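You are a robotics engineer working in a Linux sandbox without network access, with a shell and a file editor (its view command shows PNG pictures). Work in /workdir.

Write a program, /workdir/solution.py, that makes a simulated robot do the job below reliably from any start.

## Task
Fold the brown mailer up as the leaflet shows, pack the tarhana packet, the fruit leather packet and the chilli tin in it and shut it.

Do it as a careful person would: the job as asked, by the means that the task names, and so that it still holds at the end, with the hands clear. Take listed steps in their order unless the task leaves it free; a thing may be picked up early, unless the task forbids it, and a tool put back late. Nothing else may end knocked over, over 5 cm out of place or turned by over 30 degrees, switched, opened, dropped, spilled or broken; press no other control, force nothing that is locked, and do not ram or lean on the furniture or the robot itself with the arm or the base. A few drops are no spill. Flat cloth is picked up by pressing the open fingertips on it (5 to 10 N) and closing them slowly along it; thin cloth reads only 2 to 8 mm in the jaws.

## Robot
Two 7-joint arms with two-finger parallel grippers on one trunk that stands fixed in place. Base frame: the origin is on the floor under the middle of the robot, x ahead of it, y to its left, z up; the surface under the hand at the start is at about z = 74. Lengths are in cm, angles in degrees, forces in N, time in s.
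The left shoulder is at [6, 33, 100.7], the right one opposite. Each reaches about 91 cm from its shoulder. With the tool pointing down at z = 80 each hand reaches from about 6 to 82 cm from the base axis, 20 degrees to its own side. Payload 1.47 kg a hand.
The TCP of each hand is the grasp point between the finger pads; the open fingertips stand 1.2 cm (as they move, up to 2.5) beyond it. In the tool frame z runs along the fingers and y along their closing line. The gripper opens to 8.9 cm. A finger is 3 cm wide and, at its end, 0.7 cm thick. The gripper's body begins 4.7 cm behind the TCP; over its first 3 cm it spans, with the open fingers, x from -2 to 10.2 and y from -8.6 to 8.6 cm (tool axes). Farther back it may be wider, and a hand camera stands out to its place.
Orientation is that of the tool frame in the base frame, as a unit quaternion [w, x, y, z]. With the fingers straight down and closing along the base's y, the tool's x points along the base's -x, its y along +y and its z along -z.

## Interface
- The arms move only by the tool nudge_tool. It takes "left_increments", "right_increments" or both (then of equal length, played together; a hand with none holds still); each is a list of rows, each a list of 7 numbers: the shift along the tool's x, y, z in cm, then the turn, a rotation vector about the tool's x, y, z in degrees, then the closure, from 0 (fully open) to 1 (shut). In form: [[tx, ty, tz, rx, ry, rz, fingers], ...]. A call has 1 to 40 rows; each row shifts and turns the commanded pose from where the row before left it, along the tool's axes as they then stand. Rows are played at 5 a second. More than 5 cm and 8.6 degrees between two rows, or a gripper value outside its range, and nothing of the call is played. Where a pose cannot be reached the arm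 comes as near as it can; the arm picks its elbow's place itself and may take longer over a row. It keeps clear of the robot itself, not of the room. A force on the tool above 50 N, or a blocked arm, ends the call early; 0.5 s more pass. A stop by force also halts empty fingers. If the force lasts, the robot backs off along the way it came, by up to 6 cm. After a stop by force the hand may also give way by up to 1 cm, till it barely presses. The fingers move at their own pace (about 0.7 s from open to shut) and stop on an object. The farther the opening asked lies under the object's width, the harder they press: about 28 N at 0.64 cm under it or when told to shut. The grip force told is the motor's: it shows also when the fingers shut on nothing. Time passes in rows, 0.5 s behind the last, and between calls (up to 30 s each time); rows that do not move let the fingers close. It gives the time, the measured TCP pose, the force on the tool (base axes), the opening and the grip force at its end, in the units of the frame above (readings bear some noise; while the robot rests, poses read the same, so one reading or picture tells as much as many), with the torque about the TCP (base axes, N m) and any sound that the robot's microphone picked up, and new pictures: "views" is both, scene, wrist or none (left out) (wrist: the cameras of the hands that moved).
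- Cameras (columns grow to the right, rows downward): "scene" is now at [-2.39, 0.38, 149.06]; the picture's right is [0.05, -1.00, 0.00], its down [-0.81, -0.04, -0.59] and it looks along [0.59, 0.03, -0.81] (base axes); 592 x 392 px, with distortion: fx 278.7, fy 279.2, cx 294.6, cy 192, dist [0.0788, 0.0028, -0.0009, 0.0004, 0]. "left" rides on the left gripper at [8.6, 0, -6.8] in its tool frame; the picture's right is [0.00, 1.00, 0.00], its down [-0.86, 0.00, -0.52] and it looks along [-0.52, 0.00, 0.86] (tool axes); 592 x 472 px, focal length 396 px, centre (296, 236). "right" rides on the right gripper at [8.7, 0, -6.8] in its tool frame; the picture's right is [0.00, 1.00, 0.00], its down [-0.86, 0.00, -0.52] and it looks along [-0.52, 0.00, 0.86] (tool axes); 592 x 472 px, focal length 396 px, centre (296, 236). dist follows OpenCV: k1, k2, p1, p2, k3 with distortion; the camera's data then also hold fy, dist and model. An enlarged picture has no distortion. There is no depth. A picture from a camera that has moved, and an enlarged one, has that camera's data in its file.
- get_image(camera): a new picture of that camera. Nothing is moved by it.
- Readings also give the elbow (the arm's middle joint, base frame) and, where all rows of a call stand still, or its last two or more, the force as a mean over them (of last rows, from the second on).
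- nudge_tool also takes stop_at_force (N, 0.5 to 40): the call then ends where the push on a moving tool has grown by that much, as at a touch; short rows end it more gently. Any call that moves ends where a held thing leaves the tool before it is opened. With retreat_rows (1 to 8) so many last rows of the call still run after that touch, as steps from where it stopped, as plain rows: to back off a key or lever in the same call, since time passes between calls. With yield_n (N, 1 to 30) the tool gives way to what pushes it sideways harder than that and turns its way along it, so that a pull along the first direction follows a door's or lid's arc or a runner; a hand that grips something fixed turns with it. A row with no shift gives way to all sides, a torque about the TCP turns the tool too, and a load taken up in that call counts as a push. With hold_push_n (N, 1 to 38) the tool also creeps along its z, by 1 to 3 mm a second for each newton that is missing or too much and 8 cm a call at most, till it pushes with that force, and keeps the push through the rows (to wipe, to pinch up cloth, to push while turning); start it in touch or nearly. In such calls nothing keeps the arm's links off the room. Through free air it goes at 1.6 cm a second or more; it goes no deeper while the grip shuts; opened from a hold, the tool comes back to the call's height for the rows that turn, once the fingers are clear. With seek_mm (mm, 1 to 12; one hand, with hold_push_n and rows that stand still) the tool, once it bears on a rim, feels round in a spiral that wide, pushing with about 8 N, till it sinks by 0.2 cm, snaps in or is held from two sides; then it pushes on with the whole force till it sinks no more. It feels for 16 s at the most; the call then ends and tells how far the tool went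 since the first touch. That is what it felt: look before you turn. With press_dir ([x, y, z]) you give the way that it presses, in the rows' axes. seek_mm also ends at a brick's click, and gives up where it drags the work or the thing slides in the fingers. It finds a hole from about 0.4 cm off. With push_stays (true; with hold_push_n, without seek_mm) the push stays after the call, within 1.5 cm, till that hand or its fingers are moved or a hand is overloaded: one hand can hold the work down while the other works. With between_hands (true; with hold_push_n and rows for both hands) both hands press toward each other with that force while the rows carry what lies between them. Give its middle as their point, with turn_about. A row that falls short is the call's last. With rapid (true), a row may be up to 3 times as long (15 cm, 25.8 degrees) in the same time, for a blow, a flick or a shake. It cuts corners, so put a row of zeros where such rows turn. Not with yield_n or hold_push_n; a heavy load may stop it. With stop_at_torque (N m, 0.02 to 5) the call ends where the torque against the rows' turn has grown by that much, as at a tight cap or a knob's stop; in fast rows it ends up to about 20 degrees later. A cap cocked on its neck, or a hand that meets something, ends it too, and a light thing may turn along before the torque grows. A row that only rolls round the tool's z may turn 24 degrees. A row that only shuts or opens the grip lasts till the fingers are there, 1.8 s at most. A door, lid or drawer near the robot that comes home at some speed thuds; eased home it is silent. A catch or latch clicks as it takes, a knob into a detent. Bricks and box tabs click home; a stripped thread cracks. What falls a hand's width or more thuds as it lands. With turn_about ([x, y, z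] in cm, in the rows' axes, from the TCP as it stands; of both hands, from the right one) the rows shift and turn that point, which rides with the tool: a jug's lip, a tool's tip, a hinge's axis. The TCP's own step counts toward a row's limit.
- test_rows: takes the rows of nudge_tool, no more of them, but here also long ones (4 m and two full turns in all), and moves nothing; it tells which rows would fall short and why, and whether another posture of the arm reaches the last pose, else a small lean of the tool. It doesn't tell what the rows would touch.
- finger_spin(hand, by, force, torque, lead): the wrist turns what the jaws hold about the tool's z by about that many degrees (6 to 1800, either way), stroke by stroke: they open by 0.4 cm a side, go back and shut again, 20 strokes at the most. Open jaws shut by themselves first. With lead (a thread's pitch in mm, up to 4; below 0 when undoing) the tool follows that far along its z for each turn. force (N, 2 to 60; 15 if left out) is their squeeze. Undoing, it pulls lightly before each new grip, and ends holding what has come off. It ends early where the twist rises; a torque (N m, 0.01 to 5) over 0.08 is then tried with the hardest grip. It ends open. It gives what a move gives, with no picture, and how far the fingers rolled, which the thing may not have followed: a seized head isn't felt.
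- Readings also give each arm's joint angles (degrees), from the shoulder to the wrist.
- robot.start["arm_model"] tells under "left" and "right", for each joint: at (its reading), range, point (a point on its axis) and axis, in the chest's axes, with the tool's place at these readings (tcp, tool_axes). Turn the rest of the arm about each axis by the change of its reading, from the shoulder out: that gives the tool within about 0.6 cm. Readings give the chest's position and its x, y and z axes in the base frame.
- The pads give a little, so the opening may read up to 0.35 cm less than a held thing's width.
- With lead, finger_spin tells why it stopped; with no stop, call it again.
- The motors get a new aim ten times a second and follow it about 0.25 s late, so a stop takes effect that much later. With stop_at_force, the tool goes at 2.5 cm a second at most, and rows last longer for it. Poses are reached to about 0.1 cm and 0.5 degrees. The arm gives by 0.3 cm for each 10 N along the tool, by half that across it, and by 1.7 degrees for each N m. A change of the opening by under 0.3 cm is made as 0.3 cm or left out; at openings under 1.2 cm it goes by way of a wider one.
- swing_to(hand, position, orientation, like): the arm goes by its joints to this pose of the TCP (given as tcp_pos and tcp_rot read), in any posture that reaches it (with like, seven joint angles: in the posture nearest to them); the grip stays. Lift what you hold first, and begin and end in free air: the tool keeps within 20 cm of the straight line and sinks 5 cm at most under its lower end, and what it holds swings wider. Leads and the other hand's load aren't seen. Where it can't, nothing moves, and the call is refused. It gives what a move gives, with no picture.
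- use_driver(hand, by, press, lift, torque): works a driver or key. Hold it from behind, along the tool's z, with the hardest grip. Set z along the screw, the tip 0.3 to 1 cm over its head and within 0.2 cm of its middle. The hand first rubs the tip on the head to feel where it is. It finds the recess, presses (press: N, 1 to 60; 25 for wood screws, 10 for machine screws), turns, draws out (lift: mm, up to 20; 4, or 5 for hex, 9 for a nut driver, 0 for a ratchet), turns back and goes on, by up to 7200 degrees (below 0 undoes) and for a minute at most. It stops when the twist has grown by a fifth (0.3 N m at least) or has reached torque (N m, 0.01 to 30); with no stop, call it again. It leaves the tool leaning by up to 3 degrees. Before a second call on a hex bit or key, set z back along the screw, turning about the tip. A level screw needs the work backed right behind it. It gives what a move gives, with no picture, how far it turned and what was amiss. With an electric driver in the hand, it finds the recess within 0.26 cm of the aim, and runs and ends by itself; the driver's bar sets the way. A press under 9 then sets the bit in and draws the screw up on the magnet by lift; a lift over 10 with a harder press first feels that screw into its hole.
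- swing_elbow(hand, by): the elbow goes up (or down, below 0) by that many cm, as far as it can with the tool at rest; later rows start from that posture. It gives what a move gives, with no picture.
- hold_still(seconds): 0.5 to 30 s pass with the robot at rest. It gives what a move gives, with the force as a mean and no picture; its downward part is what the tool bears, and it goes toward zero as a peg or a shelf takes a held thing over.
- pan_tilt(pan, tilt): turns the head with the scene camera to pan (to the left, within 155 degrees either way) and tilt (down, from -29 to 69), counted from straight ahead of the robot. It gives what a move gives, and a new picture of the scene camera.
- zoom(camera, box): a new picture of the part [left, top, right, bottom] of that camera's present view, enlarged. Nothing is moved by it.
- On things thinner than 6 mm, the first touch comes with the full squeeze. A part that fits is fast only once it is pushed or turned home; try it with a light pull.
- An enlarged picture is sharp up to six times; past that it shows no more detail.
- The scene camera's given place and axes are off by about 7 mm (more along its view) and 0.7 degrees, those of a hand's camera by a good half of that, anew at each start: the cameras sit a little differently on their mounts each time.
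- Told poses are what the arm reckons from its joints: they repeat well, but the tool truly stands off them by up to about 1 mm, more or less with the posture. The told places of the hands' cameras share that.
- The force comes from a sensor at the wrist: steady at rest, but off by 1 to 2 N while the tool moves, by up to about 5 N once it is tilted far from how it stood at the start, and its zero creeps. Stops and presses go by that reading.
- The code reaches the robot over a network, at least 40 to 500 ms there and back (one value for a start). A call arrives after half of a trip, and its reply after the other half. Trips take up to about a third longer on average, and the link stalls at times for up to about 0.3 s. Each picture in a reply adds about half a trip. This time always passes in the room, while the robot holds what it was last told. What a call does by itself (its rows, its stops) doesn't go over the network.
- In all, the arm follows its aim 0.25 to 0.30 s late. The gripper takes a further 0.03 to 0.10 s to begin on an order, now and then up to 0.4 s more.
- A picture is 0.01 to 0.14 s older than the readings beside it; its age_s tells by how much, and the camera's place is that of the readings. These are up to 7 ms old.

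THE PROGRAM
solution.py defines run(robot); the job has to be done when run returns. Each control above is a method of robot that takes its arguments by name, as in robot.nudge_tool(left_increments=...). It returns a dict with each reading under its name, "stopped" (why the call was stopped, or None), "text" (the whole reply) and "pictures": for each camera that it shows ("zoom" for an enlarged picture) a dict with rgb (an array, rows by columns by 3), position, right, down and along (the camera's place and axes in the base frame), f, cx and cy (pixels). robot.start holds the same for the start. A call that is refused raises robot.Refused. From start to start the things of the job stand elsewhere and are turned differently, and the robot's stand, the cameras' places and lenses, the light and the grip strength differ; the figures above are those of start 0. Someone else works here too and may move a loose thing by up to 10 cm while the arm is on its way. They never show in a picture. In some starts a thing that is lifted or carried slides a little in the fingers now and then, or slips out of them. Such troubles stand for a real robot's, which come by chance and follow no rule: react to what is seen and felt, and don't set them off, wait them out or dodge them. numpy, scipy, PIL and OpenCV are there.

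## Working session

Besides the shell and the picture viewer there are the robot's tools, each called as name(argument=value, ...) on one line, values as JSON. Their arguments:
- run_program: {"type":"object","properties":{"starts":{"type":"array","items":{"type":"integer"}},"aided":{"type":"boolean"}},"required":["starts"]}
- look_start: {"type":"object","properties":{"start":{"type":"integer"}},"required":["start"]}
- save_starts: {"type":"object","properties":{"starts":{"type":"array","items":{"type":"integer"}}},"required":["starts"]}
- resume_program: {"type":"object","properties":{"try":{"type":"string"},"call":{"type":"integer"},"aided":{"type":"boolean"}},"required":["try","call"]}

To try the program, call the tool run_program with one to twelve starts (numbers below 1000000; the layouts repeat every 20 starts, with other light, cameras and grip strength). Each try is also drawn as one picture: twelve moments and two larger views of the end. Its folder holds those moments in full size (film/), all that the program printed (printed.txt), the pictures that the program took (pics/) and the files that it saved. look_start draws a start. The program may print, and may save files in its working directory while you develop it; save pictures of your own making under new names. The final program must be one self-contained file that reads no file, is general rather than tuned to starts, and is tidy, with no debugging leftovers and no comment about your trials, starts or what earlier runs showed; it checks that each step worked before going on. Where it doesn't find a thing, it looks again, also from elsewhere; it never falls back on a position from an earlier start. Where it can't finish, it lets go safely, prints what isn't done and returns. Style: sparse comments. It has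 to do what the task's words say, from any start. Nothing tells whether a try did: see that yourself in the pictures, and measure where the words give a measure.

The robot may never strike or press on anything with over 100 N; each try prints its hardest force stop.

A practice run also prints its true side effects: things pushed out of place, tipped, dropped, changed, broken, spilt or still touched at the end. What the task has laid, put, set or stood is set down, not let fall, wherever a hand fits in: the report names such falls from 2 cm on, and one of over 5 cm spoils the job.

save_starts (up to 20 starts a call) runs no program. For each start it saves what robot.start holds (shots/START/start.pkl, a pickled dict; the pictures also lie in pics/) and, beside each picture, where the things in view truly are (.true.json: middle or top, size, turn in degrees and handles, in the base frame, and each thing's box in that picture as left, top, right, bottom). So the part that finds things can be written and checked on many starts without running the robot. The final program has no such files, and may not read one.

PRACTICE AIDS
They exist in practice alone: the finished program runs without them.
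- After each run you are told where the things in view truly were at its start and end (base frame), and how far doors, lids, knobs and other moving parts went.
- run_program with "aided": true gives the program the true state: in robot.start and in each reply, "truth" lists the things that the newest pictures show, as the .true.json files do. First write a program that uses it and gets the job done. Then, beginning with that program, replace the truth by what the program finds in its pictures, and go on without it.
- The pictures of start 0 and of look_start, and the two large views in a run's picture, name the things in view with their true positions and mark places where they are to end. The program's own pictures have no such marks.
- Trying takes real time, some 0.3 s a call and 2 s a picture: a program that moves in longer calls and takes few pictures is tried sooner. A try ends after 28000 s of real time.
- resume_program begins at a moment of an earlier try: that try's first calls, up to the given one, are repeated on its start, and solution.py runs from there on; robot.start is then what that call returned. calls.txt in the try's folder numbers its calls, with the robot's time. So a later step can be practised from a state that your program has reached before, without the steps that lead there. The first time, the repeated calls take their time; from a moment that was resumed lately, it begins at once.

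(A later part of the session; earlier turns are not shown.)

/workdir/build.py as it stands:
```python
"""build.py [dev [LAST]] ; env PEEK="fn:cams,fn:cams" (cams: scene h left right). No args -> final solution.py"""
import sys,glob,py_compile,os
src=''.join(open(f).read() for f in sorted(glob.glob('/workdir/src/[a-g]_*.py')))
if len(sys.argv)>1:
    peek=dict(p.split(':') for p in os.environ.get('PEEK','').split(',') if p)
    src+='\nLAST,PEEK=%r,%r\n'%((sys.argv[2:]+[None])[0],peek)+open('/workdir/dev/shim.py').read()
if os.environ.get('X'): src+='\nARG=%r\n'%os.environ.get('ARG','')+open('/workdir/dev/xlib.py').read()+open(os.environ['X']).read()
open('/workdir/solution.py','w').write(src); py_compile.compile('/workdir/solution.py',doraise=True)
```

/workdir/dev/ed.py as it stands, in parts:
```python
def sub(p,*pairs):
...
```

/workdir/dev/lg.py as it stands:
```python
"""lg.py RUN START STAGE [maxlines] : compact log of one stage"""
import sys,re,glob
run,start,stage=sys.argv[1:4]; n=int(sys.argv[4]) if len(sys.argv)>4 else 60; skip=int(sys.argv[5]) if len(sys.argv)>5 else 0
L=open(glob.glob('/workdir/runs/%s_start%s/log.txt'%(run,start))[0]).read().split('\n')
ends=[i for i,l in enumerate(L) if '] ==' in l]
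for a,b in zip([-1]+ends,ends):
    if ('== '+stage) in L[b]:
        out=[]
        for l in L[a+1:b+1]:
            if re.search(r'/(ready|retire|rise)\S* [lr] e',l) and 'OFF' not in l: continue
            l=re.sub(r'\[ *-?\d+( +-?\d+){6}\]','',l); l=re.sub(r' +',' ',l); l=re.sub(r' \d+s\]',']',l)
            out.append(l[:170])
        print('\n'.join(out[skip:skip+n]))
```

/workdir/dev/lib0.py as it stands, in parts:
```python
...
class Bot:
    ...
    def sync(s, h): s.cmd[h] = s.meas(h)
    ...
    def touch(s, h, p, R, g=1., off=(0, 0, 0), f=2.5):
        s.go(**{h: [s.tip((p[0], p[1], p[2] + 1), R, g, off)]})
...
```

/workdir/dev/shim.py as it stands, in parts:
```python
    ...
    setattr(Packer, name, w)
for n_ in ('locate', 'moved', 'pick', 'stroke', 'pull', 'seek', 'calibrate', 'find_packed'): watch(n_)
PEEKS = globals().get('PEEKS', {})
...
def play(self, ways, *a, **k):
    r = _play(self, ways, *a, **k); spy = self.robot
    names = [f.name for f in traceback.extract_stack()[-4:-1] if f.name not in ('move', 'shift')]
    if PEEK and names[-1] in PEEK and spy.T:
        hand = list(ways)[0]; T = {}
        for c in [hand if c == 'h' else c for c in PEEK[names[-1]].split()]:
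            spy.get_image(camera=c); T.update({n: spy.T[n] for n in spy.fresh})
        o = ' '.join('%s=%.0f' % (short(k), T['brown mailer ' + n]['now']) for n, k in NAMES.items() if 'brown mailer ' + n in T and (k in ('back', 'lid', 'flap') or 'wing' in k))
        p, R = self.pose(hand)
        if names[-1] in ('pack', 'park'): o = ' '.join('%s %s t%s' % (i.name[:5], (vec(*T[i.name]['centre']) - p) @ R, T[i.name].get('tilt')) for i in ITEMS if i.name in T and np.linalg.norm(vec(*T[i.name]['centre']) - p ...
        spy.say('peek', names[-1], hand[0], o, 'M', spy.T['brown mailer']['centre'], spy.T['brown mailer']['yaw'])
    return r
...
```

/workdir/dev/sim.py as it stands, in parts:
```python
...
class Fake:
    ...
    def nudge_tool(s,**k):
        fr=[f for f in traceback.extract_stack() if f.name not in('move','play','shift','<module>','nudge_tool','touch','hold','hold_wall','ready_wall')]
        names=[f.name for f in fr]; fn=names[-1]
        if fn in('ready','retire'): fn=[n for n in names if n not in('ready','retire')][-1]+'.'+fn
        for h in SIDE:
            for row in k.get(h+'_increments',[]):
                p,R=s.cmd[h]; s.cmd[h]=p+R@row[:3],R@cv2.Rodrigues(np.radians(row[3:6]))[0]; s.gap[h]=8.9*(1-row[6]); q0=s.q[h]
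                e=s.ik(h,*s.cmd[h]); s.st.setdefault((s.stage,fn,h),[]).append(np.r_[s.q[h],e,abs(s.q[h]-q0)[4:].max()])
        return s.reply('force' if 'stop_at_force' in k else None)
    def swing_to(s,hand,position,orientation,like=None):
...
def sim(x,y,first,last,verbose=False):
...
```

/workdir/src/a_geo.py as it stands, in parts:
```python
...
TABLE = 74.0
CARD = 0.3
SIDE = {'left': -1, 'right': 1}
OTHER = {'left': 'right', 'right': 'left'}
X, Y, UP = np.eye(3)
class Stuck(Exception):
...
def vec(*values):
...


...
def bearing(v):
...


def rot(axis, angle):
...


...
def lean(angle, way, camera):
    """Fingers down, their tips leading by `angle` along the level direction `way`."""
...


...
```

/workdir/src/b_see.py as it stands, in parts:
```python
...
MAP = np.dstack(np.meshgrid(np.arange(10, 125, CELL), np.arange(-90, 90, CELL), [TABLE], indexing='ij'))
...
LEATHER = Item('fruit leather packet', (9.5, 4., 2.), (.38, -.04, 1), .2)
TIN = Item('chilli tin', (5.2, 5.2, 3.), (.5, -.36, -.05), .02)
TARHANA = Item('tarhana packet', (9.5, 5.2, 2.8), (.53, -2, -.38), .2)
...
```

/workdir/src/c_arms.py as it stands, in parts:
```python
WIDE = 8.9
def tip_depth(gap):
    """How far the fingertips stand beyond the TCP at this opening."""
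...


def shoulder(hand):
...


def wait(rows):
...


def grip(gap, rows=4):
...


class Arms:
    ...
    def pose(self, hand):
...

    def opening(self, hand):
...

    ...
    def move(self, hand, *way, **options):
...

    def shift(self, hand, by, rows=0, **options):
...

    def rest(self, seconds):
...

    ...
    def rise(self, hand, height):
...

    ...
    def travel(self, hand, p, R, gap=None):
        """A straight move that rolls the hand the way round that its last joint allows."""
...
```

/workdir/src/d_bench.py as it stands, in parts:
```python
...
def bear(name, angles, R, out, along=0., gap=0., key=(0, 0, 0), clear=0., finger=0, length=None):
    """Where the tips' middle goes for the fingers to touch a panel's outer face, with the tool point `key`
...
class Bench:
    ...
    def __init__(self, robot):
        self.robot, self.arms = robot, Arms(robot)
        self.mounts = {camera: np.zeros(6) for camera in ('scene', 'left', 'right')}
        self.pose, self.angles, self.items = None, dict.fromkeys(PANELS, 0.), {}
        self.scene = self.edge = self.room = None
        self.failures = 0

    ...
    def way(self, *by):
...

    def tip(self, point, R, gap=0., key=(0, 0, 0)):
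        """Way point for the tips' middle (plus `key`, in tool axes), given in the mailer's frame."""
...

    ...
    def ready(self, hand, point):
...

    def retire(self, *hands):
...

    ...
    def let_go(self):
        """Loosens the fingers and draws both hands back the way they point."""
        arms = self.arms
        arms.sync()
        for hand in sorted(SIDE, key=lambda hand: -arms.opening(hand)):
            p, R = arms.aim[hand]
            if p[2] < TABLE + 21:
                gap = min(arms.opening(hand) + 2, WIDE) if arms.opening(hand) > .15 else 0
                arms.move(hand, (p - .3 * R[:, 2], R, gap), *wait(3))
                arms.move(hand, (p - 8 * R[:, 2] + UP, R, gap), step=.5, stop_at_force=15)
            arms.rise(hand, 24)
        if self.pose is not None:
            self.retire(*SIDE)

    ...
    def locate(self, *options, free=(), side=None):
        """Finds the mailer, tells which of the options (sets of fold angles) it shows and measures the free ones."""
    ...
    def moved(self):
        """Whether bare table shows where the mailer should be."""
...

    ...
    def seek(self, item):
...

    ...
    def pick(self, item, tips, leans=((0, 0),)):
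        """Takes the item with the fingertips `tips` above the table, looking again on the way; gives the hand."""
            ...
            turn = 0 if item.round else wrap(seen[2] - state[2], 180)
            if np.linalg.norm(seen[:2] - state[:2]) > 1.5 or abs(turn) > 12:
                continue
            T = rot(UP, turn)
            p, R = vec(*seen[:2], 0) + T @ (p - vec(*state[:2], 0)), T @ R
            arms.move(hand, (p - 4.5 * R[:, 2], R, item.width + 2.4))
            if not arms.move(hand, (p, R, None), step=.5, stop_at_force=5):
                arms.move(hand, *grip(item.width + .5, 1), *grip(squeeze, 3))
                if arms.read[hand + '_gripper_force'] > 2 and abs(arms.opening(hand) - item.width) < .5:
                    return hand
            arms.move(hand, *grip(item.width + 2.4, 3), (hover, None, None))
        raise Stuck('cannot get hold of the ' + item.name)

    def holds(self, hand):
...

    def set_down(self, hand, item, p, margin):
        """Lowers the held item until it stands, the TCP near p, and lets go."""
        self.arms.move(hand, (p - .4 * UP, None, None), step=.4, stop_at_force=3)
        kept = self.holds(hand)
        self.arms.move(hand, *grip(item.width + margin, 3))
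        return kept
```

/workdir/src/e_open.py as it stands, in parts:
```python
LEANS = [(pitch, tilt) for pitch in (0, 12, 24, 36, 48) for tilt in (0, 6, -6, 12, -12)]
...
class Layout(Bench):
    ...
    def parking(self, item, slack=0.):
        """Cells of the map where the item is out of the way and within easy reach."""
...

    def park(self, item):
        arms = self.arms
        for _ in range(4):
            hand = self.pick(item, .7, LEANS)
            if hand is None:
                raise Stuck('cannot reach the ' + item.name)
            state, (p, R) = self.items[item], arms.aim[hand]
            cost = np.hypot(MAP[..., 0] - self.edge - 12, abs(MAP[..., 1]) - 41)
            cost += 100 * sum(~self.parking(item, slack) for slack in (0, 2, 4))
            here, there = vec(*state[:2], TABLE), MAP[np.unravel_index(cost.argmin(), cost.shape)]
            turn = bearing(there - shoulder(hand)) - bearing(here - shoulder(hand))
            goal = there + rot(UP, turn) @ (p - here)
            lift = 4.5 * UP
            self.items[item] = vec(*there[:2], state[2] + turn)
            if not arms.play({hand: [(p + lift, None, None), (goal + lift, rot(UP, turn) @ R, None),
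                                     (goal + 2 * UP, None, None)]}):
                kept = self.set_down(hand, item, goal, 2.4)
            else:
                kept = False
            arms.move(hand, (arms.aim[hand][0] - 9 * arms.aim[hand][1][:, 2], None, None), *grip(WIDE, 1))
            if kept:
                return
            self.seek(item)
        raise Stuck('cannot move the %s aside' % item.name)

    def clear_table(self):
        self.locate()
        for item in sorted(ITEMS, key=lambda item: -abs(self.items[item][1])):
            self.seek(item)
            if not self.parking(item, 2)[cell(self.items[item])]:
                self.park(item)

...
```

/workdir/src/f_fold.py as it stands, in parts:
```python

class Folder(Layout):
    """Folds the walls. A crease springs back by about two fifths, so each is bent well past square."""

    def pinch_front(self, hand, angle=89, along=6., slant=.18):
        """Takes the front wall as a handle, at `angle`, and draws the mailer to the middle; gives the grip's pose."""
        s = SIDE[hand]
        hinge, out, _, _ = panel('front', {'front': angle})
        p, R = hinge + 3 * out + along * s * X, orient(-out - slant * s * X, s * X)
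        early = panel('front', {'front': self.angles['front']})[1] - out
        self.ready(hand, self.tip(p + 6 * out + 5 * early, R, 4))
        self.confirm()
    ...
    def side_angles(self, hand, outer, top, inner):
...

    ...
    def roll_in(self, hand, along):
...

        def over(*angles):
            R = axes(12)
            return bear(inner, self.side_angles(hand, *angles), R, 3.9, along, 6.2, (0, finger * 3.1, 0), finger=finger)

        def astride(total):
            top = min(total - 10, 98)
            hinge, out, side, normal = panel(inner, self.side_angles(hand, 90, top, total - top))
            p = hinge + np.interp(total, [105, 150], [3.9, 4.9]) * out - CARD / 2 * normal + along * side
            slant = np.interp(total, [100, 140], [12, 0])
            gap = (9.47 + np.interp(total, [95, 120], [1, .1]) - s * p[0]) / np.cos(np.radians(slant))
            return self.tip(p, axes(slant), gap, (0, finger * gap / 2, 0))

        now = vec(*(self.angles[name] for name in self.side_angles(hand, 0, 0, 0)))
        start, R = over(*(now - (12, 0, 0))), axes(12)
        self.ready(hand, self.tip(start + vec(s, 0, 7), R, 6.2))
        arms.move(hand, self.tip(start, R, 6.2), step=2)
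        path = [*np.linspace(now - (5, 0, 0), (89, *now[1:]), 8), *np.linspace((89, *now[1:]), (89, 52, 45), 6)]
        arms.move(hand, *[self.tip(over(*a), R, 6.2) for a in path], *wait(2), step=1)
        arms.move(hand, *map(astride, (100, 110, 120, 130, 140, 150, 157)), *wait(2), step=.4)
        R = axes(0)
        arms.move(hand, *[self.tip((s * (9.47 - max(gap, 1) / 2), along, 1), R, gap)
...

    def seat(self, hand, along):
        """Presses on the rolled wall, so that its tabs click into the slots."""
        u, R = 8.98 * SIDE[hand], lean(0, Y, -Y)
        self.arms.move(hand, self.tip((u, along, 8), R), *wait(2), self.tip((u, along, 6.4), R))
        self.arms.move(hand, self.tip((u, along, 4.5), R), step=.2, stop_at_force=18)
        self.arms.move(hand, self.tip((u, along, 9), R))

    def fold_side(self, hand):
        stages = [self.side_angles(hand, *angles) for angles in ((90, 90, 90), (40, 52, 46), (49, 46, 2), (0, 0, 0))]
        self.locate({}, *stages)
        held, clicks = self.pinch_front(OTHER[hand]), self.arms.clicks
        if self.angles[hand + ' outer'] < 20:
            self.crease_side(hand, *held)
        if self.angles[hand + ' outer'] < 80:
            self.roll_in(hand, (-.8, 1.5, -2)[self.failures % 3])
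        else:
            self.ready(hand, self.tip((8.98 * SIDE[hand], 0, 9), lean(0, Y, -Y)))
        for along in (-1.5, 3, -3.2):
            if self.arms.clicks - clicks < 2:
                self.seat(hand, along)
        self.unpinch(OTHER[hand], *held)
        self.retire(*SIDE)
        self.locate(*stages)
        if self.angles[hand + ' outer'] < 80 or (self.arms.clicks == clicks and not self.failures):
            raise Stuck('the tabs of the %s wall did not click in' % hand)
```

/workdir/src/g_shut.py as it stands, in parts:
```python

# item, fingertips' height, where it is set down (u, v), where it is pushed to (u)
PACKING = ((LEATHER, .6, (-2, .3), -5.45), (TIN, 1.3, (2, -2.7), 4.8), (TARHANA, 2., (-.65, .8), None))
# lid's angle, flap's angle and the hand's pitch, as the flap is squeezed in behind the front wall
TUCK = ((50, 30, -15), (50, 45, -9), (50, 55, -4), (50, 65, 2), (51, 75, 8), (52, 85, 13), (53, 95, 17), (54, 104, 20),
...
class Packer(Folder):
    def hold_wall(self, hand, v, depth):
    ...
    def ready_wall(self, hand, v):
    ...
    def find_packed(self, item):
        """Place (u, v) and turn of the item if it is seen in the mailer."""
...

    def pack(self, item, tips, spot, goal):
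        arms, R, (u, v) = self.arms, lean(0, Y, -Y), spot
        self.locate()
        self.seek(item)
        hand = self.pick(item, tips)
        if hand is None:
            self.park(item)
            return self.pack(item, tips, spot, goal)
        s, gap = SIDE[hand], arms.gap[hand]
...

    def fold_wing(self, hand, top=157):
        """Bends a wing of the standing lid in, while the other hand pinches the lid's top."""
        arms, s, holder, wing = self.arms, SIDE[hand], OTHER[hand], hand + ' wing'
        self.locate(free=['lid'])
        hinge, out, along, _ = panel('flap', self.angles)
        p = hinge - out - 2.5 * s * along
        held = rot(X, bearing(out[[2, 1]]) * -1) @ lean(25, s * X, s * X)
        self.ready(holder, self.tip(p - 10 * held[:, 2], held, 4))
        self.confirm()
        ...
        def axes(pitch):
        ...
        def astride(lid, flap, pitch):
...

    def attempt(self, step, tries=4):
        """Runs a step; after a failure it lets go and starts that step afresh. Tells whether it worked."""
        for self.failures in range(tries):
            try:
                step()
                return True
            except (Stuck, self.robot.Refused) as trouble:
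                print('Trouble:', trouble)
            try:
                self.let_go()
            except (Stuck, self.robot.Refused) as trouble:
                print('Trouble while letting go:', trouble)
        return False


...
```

```bash
cd /workdir && python3 - <<'E'
exec(open('dev/ed.py').read())
sub('src/f_fold.py',
(("        def over(*angles):\n","        def astride(total)"),'''        def against(name, angles, out, gap):
            return self.tip(bear(name, self.side_angles(hand, *angles), axes(12), out, along, gap,
                                 (0, finger * gap / 2, 0), finger=finger), axes(12), gap)

'''),
(("        now = vec(*(self.angles[name] for name in self.side_angles(hand, 0, 0, 0)))","    def seat("),'''        def home(gap):
            return self.tip((s * (9.47 - max(gap, 1) / 2), along, 1), axes(0), gap)

        now = vec(*(self.angles[name] for name in self.side_angles(hand, 0, 0, 0)))
        path = [now - (12, 0, 0), *np.linspace(now - (5, 0, 0), (89, *now[1:]), 8)]
        if now[2] < 20:
            path = [against(inner, a, 3.9, 6.2) for a in (*path, *np.linspace(path[-1], (89, 52, 45), 6))]
        else:
            path = [against(hand + ' outer', a, 4.7, 8.5) for a in path]
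        p, R, gap = path[0]
        self.ready(hand, (p + self.way(s, 0, 7), R, gap))
        arms.move(hand, path[0], step=2)
        arms.move(hand, *path, *wait(2), step=1)
        if arms.move(hand, *map(astride, (100, 110, 120, 130, 140, 150, 157)), *wait(2), step=.4, stop_at_force=25):
            raise Stuck('the %s wall is in the way of the fingers' % hand)
        arms.move(hand, *map(home, (2.2, 2.2, 1.7, 1.7, 1.3, 1.3, .95, .95, .6)), *wait(3), step=.4)
        # The tabs scrape over the floor; easing the grip lets the inner half ride up on them.
        for _ in range(6):
            if arms.opening(hand) > 1.05:
                arms.rest(3)
                arms.move(hand, *grip(arms.opening(hand) + .4, 3), *grip(.6, 4))
        jammed = arms.opening(hand) > 1.05
        arms.move(hand, self.tip((8.98 * s, along, 1.5), axes(0), 3), *wait(3),
                  self.tip((8.98 * s, along, 8), axes(0), 3))
        if jammed:
            raise Stuck('the %s wall has jammed' % hand)

'''),
("""((90, 90, 90), (40, 52, 46), (49, 46, 2), (0, 0, 0))]
        self.locate({}, *stages)""","""(
            (90, 90, 90), (48, 55, 46), (48, 55, 62), (49, 46, 2), (49, 65, 4), (49, 0, 0), (0, 0, 0))]
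        self.locate({}, *stages, side=hand if self.failures else None)"""),
("if self.angles[hand + ' outer'] < 20:","if self.angles[hand + ' top'] < 20:"),
("""            raise Stuck('the tabs of the %s wall did not click in' % hand)
""","""            raise Stuck('the tabs of the %s wall did not click in' % hand)
        self.angles.update(front=90, back=91)
"""))
sub('src/d_bench.py',
("self.scene = self.edge = self.room = None","self.scene = self.edge = self.room = self.load = None"),
("""        arms.sync()
        for hand in sorted(SIDE""","""        arms.sync()
        if self.load:
            self.put_back(*self.load)
        for hand in sorted(SIDE"""),
('"""Loosens the fingers and draws','"""Puts back what is carried, loosens the fingers and draws'),
("""                if arms.read[hand + '_gripper_force'] > 2 and abs(arms.opening(hand) - item.width) < .5:
""","""                if self.holds(hand) and abs(arms.opening(hand) - item.width) < .5:
                    self.load = hand, item, p, R
"""),
(("    def set_down(",None),'''    def check_load(self):
        hand, item, *_ = self.load
        if not self.holds(hand):
            raise Stuck('the %s slipped out of the fingers' % item.name)

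    def set_down(self, p, margin):
        """Lowers the held item until it stands, the TCP near p, and lets go."""
        hand, item, *_ = self.load
        self.arms.move(hand, (p - .4 * UP, None, None), step=.4, stop_at_force=3)
        self.arms.move(hand, *grip(item.width + margin, 3))
        self.load = None

    def put_back(self, hand, item, p, R):
        if self.holds(hand):
            self.arms.rise(hand, p[2] - TABLE + 7.2)
            self.arms.travel(hand, p + 7.2 * UP, R)
            self.set_down(p, 2.4)
        self.load = None
'''))
sub('src/e_open.py',
(("    def park(self, item):","    def clear_table"),'''    def park(self, item):
        arms, hand = self.arms, self.pick(item, .7, LEANS)
        if hand is None:
            raise Stuck('cannot reach the ' + item.name)
        state, (p, R) = self.items[item], arms.aim[hand]
        cost = np.hypot(MAP[..., 0] - self.edge - 12, abs(MAP[..., 1]) - 41)
        cost += 100 * sum(~self.parking(item, slack) for slack in (0, 2, 4))
        here, there = vec(*state[:2], TABLE), MAP[np.unravel_index(cost.argmin(), cost.shape)]
        turn = bearing(there - shoulder(hand)) - bearing(here - shoulder(hand))
        goal, S = there + rot(UP, turn) @ (p - here), rot(UP, turn) @ R
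        arms.move(hand, (p + 4.5 * UP, R, None), (goal + 4.5 * UP, S, None))
        self.check_load()
        arms.move(hand, (goal + 2 * UP, S, None))
        self.set_down(goal, 2.4)
        self.items[item] = vec(*there[:2], state[2] + turn)
        arms.move(hand, (goal - 9 * S[:, 2], S, None), *grip(WIDE, 1))

'''))
sub('src/g_shut.py',
(("# item, fingertips' height","# lid's angle"),'''# item, fingertips' height, where it is set down (u, v), where it is to end (u)
PACKING = ((LEATHER, .6, (-2, .3), -5.55), (TIN, 1.3, (2, -2.7), 4.8), (TARHANA, 2., (-.55, .8), -.55))
DOWN = lean(0, Y, -Y)
'''),
(("    def pack(self","    def fold_wing"),'''    def carry_in(self, item, tips, u, v):
        """Takes the item over the side wall and sets it down on the mailer's floor; gives the hand."""
        arms = self.arms
        self.seek(item)
        hand = self.pick(item, tips)
        if hand is None:
            self.park(item)
            hand = self.pick(item, tips)
        if hand is None:
            raise Stuck('cannot reach the ' + item.name)

        def held(u, lift):
            return self.tip((u, v, tips + lift), DOWN, arms.gap[hand])

        arms.shift(hand, 3 * UP)
        arms.travel(hand, *held(20 * SIDE[hand], 4))
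        self.check_load()
        if self.moved():
            self.locate()
        arms.move(hand, held(17 * SIDE[hand], 7.2), held(u, 7.2))
        self.check_load()
        if item is TARHANA:
            # It just fits: it comes down over the low packet and shoulders the tin aside.
            arms.move(hand, held(u - .9, 5), held(u - .9, 2.7))
            arms.move(hand, held(u + .3, 2.7), held(u, 2.7), step=.3)
        arms.move(hand, held(u, 1.8))
        self.set_down(held(u, CARD)[0], .4)
        arms.move(hand, self.tip((u, v, 8), DOWN, arms.gap[hand]), step=1.5)
        return hand

    def push(self, hand, item, u, v, goal):
        arms, d, w = self.arms, np.sign(goal - u), item.height - .4
        behind, end = u - d * (item.width / 2 + 1.4), goal - d * (item.width / 2 + .65)
        if abs(behind) > 6:
            return self.drag(hand, item, u, v, goal)
        self.ready_wall(OTHER[hand], -1)
        arms.move(hand, self.tip((behind, v, 8), DOWN), *wait(3), self.tip((behind, v, 5), DOWN))
        arms.move(hand, self.tip((behind, v, w), DOWN), step=.5, stop_at_force=4)
        self.hold_wall(OTHER[hand], -1, .5)
        arms.move(hand, self.tip((end, v, arms.aim[hand][0][2] - TABLE - tip_depth(0)), DOWN), step=.6)
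        arms.shift(OTHER[hand], 3 * UP)
        arms.move(hand, self.tip((end - .5 * d, v, w + .5), DOWN), self.tip((end - .5 * d, v, 8), DOWN))

    def drag(self, hand, item, u, v, goal):
        """Draws an item away from a wall by pressing on its top."""
        at = np.clip(u, -5, 5)
        self.ready_wall(OTHER[hand], -1)
        self.feel_top(hand, item, at, v)
        self.hold_wall(OTHER[hand], -1, .5)
        self.arms.shift(hand, -.2 * UP)
        self.arms.shift(hand, self.way(goal - u, 0, 0), step=.3)
        self.arms.play({h: [(self.arms.aim[h][0] + 5 * UP, None, None)] for h in SIDE})

    def feel_top(self, hand, item, u, v):
        """How much higher the item's top is than if it lay flat on the mailer's floor."""
        top = self.tip((u, v, CARD + item.height), DOWN)
        self.arms.move(hand, self.tip((u, v, 8), DOWN), *wait(2))
        self.arms.touch(hand, top, above=3)
        return self.arms.pose(hand)[0][2] - top[0][2]

    def settle(self, hand, item, u, v):
        """Jogs an item that rests on a neighbour from side to side, until it lies flat."""
        gap = item.width + 1.6
        for by in (.5, .9, None):
            high = self.feel_top(hand, item, u, v)
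            self.arms.move(hand, self.tip((u, v, 8), DOWN))
            if abs(high) < .5:
                return
            if by and high > 0:
                self.arms.move(hand, self.tip((u, v, 8), DOWN, gap), *wait(2))
                if not self.arms.move(hand, self.tip((u, v, 3.4), DOWN, gap), step=.5, stop_at_force=4):
                    self.arms.move(hand, *[self.tip((u + f * (by + .8), v, 3.4), DOWN, gap) for f in (1, -1, 0)], step=.3)
                self.arms.move(hand, self.tip((u, v, 8), DOWN, gap))
        raise Stuck('the %s does not lie flat' % item.name)

    def pack(self, item, tips, spot, goal):
        self.locate()
        place = self.find_packed(item) if self.failures else None
        if place is None:
            hand, (u, v) = self.carry_in(item, tips, *spot), spot
        else:
            hand, (u, v) = 'right' if goal > 0 else 'left', (place[0], min(place[1], 1))
            self.ready(hand, self.tip((u, v, 11), DOWN))
        if abs(goal - u) > .7:
            self.push(hand, item, u, v, goal)
        if item is TARHANA:
            self.settle(hand, item, goal, 0)
        self.arms.move(hand, self.tip((spot[0], -1, 11), DOWN), self.tip((20 * SIDE[hand], -2, 16), DOWN), step=4)
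        self.retire(*SIDE)
        self.locate()
        place = self.find_packed(item)
        if place is None or (abs(place[0] - goal) > 1 and self.failures < 3):
            raise Stuck('the %s is not in its place in the mailer' % item.name)
        del self.items[item]

'''),
("def attempt(self, step, tries=4)","def attempt(self, step, tries=5)"))
sub('dev/shim.py',("def attempt(self, step, tries=4)","def attempt(self, step, tries=3)"),("'calibrate', 'find_packed')","'calibrate', 'find_packed', 'feel_top')"),("('pack', 'park')","('pack', 'park', 'carry_in', 'push')"))
E
grep -n "lean(0, Y, -Y)" src/*.py; python3 dev/sim.py 44 0 3 8
```

```text
src/f_fold.py:242:        u, R = 8.98 * SIDE[hand], lean(0, Y, -Y)
src/f_fold.py:257:            self.ready(hand, self.tip((8.98 * SIDE[hand], 0, 9), lean(0, Y, -Y)))
src/g_shut.py:5:DOWN = lean(0, Y, -Y)
roll in the right wall STUCK the right wall is in the way of the fingers
roll in the left wall STUCK the left wall is in the way of the fingers
x 44.0 y 0.0
  fold up the back wall pinch_front              l J4 149 J5  -30.. -19 J6   20..  26 J7  150.. 163 err 0.0 jump 6
  roll in the right wall roll_in.ready            r J4 142 J5   14..  53 J6   46..  77 J7 -168.. 151 err 0.0 jump 6
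  roll in the right wall roll_in                  r J4 146 J5   -4..  21 J6   26..  42 J7 -171..-144 err 0.0 jump 3
  roll in the left wall pinch_front.ready        r J4 152 J5   -2..  20 J6   23..  68 J7 -165.. 115 err 0.0 jump 7
  roll in the left wall roll_in.ready            l J4 142 J5   14..  53 J6   46..  77 J7 -168.. 151 err 0.0 jump 6
  roll in the left wall roll_in                  l J4 146 J5   -4..  21 J6   26..  42 J7 -171..-144 err 0.0 jump 3
```

```bash
cd /workdir && python3 - <<'E'
exec(open('dev/ed.py').read())
sub('src/g_shut.py',("DOWN = lean(0, Y, -Y)\n",""))
sub('src/f_fold.py',("lean(0, Y, -Y)","DOWN"),("\n\nclass Folder(Layout):","\n\nDOWN = lean(0, Y, -Y)\n\n\nclass Folder(Layout):"),
("""        u, R = 8.98 * SIDE[hand], DOWN
        self.arms.move(hand, self.tip((u, along, 8), R), *wait(2), self.tip((u, along, 6.4), R))
        self.arms.move(hand, self.tip((u, along, 4.5), R), step=.2, stop_at_force=18)
        self.arms.move(hand, self.tip((u, along, 9), R))""","""        u = 8.98 * SIDE[hand]
        self.arms.move(hand, self.tip((u, along, 8), DOWN), *wait(2), self.tip((u, along, 6.4), DOWN))
        self.arms.move(hand, self.tip((u, along, 4.5), DOWN), step=.2, stop_at_force=18)
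        self.arms.move(hand, self.tip((u, along, 9), DOWN))"""))
sub('dev/sim.py',("'force' if 'stop_at_force' in k else None","'force' if k.get('stop_at_force',99)<20 else None"))
E
python3 dev/sim.py 44 0 3 8; PEEK="close_lid:scene h" python3 build.py dev; nproc
```

```text
x 44.0 y 0.0
  fold up the back wall pinch_front              l J4 149 J5  -30.. -19 J6   20..  26 J7  150.. 163 err 0.0 jump 6
  roll in the right wall roll_in.ready            r J4 142 J5   14..  53 J6   46..  77 J7 -168.. 151 err 0.0 jump 6
  roll in the right wall roll_in                  r J4 146 J5   -4..  21 J6   26..  43 J7 -171..-144 err 0.0 jump 4
  roll in the right wall fold_side.retire         r J4 131 J5   -1..   1 J6   49..  68 J7 -165..-150 err 0.0 jump 7
  roll in the left wall pinch_front.ready        r J4 143 J5   -1..  16 J6   34..  68 J7 -165.. 114 err 0.0 jump 5
  roll in the left wall roll_in.ready            l J4 142 J5   14..  53 J6   46..  77 J7 -168.. 151 err 0.0 jump 6
  roll in the left wall roll_in                  l J4 146 J5   -4..  21 J6   26..  43 J7 -171..-144 err 0.0 jump 4
  roll in the left wall fold_side.retire         l J4 131 J5   -1..   1 J6   49..  68 J7 -165..-150 err 0.0 jump 7
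2
```

run_program(starts=[100,101,102,103,105,106,108,110,114,117,118,119], aided=true)

```text
start 100: the program ran to its end; ended at 960 s after 501 calls; force stops 0; side effects: none; picture: runs/054_start100/film.png
truly, at the start (base frame, cm): brown mailer middle [53.0, 5.2, 74.1], turned -136.0 degrees; tarhana packet middle [58.4, 33.3, 75.4], turned -119.0 degrees; brown mailer inside top [53.3, 4.9, 74.3], turned -136.0 degrees; fruit leather packet middle [46.6, 35.0, 75.0], turned 70.0 degrees; chilli tin middle [54.5, -32.4, 75.5], turned 66.0 degrees; brown mailer left front ear middle [55.4, 19.6, 74.1], turned to -0.0 degrees (shut 90.0, open 0.0); brown mailer right back ear middle [50.5, -9.3, 74.1], turned to 0.0 degrees (shut 90.0, open 0.0); brown mailer right wall top middle [42.0, -5.3, 74.1], turned to 0.0 degrees (shut 90.0, open 0.0); brown mailer right inner wall middle [39.8, -7.4, 74.1], turned to 0.0 degrees (shut 90.0, open 0.0); brown mailer right outer wall middle [44.2, -3.2, 74.1], turned to 0.0 degrees (shut 90.0, open 0.0); brown mailer left wall top middle [64.0, 15.6, 74.1], turned to 0.0 degrees (shut 90.0, open 0.0); brown mailer left inner wall middle [66.2, 17.7, 74.1], turned to 0.0 degrees (shut 90.0, open 0.0); brown mailer front wall middle [46.9, 11.6, 74.1], turned to 0.0 degrees (shut 90.0, open 0.0); brown mailer left outer wall middle [61.8, 13.5, 74.1], turned to 0.0 degrees (shut 90.0, open 0.0); brown mailer right lid wing middle [57.9, -14.8, 74.1], turned to 0.0 degrees (shut 90.0, open 0.0); brown mailer right front ear middle [38.5, 3.5, 74.1], turned to -0.0 degrees (shut 90.0, open 0.0)
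truly, at the end (base frame, cm): brown mailer middle [43.3, -0.3, 74.1], turned -93.0 degrees; brown mailer right wall top middle [42.9, -9.3, 79.7], turned to 86.4 degrees (shut 90.0, open 0.0); brown mailer right outer wall middle [42.9, -9.6, 76.9], turned to 89.5 degrees (shut 90.0, open 0.0); brown mailer right lid wing middle [42.9, -8.4, 77.4], turned to 91.1 degrees (shut 90.0, open 0.0); brown mailer right inner wall middle [42.9, -8.9, 77.0], turned to 92.9 degrees (shut 90.0, open 0.0); brown mailer right front ear middle [39.4, -9.1, 76.8], turned to 89.5 degrees (shut 90.0, open 0.0); brown mailer left wall top middle [43.8, 8.7, 79.7], turned to 80.6 degrees (shut 90.0, open 0.0); brown mailer lid middle [43.4, -0.3, 79.4], turned to 90.9 degrees (shut 90.0, open 0.0); brown mailer left front ear middle [40.3, 8.9, 76.8], turned to 89.5 degrees (shut 90.0, open 0.0); brown mailer left outer wall middle [43.8, 9.0, 76.9], turned to 89.6 degrees (shut 90.0, open 0.0); brown mailer left lid wing middle [43.7, 7.8, 77.4], turned to 91.6 degrees (shut 90.0, open 0.0); brown mailer left inner wall middle [43.8, 8.3, 77.1], turned to 98.6 degrees (shut 90.0, open 0.0); brown mailer back wall middle [49.4, -0.6, 76.9], turned to 91.3 degrees (shut 90.0, open 0.0); brown mailer tuck flap middle [37.5, 0.0, 76.8], turned to 88.6 degrees (shut 90.0, open 0.0); brown mailer front wall middle [37.2, 0.0, 76.9], turned to 89.2 degrees (shut 90.0, open 0.0)
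truly, parts that move: brown mailer left front ear turns from 90 (shut) to 0 (open) degrees: -0 at the start, -9 to 150.2 on the way, 89.5 at the end; brown mailer right back ear turns from 90 (shut) to 0 (open) degrees: 0 at the start, -66 to 146.8 on the way, 89.5 at the end; brown mailer right wall top turns from 90 (shut) to 0 (open) degrees: 0 at the start, 0 to 86.5 on the way, 86.4 at the end; brown mailer right inner wall turns from 90 (shut) to 0 (open) degrees: 0 at the start, 0 to 109.6 on the way, 92.9 at the end; brown mailer right outer wall turns from 90 (shut) to 0 (open) degrees: 0 at the start, 0 to 90.6 on the way, 89.5 at the end; brown mailer left wall top turns from 90 (shut) to 0 (open) degrees: 0 at the start, 0 to 99.4 on the way, 80.6 at the end; brown mailer left inner wall turns from 90 (shut) to 0 (open) degrees: 0 at the start, 0 to 100.2 on the way, 98.6 at the end; brown mailer front wall turns from 90 (shut) to 0 (open) degrees: 0 at the start, 0 to 138.9 on the way, 89.2 at the end
[501 959s] END close_lid

start 101: the program ran to its end; ended at 1055 s after 526 calls; force stops 0; side effects: none; picture: runs/054_start101/film.png
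truly, at the start (base frame, cm): brown mailer middle [55.8, 4.8, 74.1], turned 165.0 degrees; tarhana packet middle [40.4, 22.8, 75.4], turned -77.0 degrees; brown mailer inside top [55.7, 4.4, 74.3], turned 165.0 degrees; fruit leather packet middle [73.9, 23.1, 75.0], turned 92.0 degrees; chilli tin middle [51.3, -44.1, 75.5], turned -65.0 degrees; brown mailer right front ear middle [46.8, 16.3, 74.1], turned to -0.0 degrees (shut 90.0, open 0.0); brown mailer tuck flap middle [49.0, -20.3, 74.1], turned to -0.0 degrees (shut 90.0, open 0.0); brown mailer right lid wing middle [41.3, -9.7, 74.1], turned to 0.0 degrees (shut 90.0, open 0.0); brown mailer right inner wall middle [38.2, 9.6, 74.1], turned to 0.0 degrees (shut 90.0, open 0.0); brown mailer lid middle [51.2, -12.2, 74.1], turned to -0.0 degrees (shut 90.0, open 0.0); brown mailer right wall top middle [41.2, 8.8, 74.1], turned to 0.0 degrees (shut 90.0, open 0.0); brown mailer right outer wall middle [44.1, 8.0, 74.1], turned to 0.0 degrees (shut 90.0, open 0.0); brown mailer right back ear middle [42.2, -0.6, 74.1], turned to 0.0 degrees (shut 90.0, open 0.0); brown mailer back wall middle [53.5, -3.8, 74.1], turned to -0.0 degrees (shut 90.0, open 0.0); brown mailer front wall middle [58.2, 13.3, 74.1], turned to 0.0 degrees (shut 90.0, open 0.0); brown mailer left lid wing middle [61.0, -15.1, 74.1], turned to 0.0 degrees (shut 90.0, open 0.0)
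truly, at the end (base frame, cm): brown mailer middle [44.3, -1.1, 74.1], turned -93.0 degrees; brown mailer right wall top middle [43.9, -10.1, 79.7], turned to 88.9 degrees (shut 90.0, open 0.0); brown mailer right outer wall middle [43.9, -10.4, 76.9], turned to 89.5 degrees (shut 90.0, open 0.0); brown mailer right lid wing middle [43.9, -9.2, 77.4], turned to 92.0 degrees (shut 90.0, open 0.0); brown mailer right inner wall middle [43.9, -9.7, 77.0], turned to 90.3 degrees (shut 90.0, open 0.0); brown mailer right front ear middle [40.4, -9.9, 76.8], turned to 89.5 degrees (shut 90.0, open 0.0); brown mailer left wall top middle [44.7, 8.0, 79.7], turned to 88.5 degrees (shut 90.0, open 0.0); brown mailer lid middle [44.3, -1.1, 79.4], turned to 90.9 degrees (shut 90.0, open 0.0); brown mailer left front ear middle [41.3, 8.1, 76.8], turned to 89.5 degrees (shut 90.0, open 0.0); brown mailer left outer wall middle [44.7, 8.3, 76.9], turned to 89.5 degrees (shut 90.0, open 0.0); brown mailer left lid wing middle [44.6, 7.1, 77.4], turned to 90.6 degrees (shut 90.0, open 0.0); brown mailer left inner wall middle [44.7, 7.6, 77.0], turned to 90.8 degrees (shut 90.0, open 0.0); brown mailer back wall middle [50.4, -1.3, 76.9], turned to 91.3 degrees (shut 90.0, open 0.0); brown mailer tuck flap middle [38.4, -0.8, 76.8], turned to 88.6 degrees (shut 90.0, open 0.0); brown mailer front wall middle [38.1, -0.8, 76.9], turned to 89.1 degrees (shut 90.0, open 0.0)
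truly, parts that move: brown mailer right front ear turns from 90 (shut) to 0 (open) degrees: -0 at the start, -8.4 to 146.4 on the way, 89.5 at the end; brown mailer tuck flap turns from 90 (shut) to 0 (open) degrees: -0 at the start, -1 to 106.7 on the way, 88.6 at the end; brown mailer right lid wing turns from 90 (shut) to 0 (open) degrees: 0 at the start, 0 to 159.1 on the way, 92 at the end; brown mailer right inner wall turns from 90 (shut) to 0 (open) degrees: 0 at the start, 0 to 108.4 on the way, 90.3 at the end; brown mailer lid turns from 90 (shut) to 0 (open) degrees: -0 at the start, -37.2 to 90.9 on the way, 90.9 at the end; brown mailer right wall top turns from 90 (shut) to 0 (open) degrees: 0 at the start, 0 to 98.7 on the way, 88.9 at the end; brown mailer right outer wall turns from 90 (shut) to 0 (open) degrees: 0 at the start, 0 to 90.5 on the way, 89.5 at the end; brown mailer right back ear turns from 90 (shut) to 0 (open) degrees: 0 at the start, -68.5 to 146 on the way, 89.5 at the end
[405 840s] FAILED pack tarhana packet Stuck('the tarhana packet does not lie flat') settle:1389
[526 1054s] END close_lid

start 102: the program ran to its end; ended at 1047 s after 486 calls; force stops 0; side effects: none; picture: runs/054_start102/film.png
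truly, at the start (base frame, cm): brown mailer middle [56.3, -5.8, 74.1], turned -62.0 degrees; tarhana packet middle [49.9, 18.6, 75.4], turned -145.0 degrees; brown mailer inside top [56.7, -5.6, 74.3], turned -62.0 degrees; fruit leather packet middle [61.9, 20.9, 75.0], turned -110.0 degrees; chilli tin middle [56.2, -39.5, 75.5], turned 143.0 degrees; brown mailer left inner wall middle [47.7, 10.3, 74.1], turned to 0.0 degrees (shut 90.0, open 0.0); brown mailer left wall top middle [49.2, 7.6, 74.1], turned to 0.0 degrees (shut 90.0, open 0.0); brown mailer left outer wall middle [50.6, 4.9, 74.1], turned to 0.0 degrees (shut 90.0, open 0.0); brown mailer left front ear middle [43.1, 0.4, 74.1], turned to -0.0 degrees (shut 90.0, open 0.0); brown mailer front wall middle [48.5, -10.0, 74.1], turned to 0.0 degrees (shut 90.0, open 0.0); brown mailer left back ear middle [58.5, 8.7, 74.1], turned to 0.0 degrees (shut 90.0, open 0.0); brown mailer right front ear middle [54.1, -20.3, 74.1], turned to -0.0 degrees (shut 90.0, open 0.0); brown mailer right outer wall middle [62.0, -16.5, 74.1], turned to 0.0 degrees (shut 90.0, open 0.0); brown mailer left lid wing middle [67.2, 11.6, 74.1], turned to 0.0 degrees (shut 90.0, open 0.0); brown mailer right wall top middle [63.5, -19.2, 74.1], turned to 0.0 degrees (shut 90.0, open 0.0); brown mailer right inner wall middle [64.9, -21.9, 74.1], turned to 0.0 degrees (shut 90.0, open 0.0)
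truly, at the end (base frame, cm): brown mailer middle [46.7, -1.2, 74.1], turned -93.0 degrees; brown mailer right wall top middle [46.2, -10.2, 79.7], turned to 90.1 degrees (shut 90.0, open 0.0); brown mailer right outer wall middle [46.2, -10.5, 76.9], turned to 89.5 degrees (shut 90.0, open 0.0); brown mailer right lid wing middle [46.2, -9.3, 77.4], turned to 90.5 degrees (shut 90.0, open 0.0); brown mailer right inner wall middle [46.3, -9.8, 76.9], turned to 89.1 degrees (shut 90.0, open 0.0); brown mailer right front ear middle [42.8, -10.0, 76.8], turned to 89.5 degrees (shut 90.0, open 0.0); brown mailer left wall top middle [47.1, 7.9, 79.7], turned to 86.9 degrees (shut 90.0, open 0.0); brown mailer lid middle [46.7, -1.2, 79.4], turned to 91.0 degrees (shut 90.0, open 0.0); brown mailer left front ear middle [43.7, 8.0, 76.8], turned to 89.5 degrees (shut 90.0, open 0.0); brown mailer left outer wall middle [47.2, 8.2, 76.9], turned to 89.5 degrees (shut 90.0, open 0.0); brown mailer left lid wing middle [47.0, 7.1, 77.4], turned to 89.1 degrees (shut 90.0, open 0.0); brown mailer left inner wall middle [47.1, 7.5, 77.0], turned to 92.3 degrees (shut 90.0, open 0.0); brown mailer back wall middle [52.8, -1.5, 76.9], turned to 91.2 degrees (shut 90.0, open 0.0); brown mailer tuck flap middle [40.8, -0.9, 76.8], turned to 88.6 degrees (shut 90.0, open 0.0); brown mailer front wall middle [40.5, -0.9, 76.9], turned to 89.2 degrees (shut 90.0, open 0.0)
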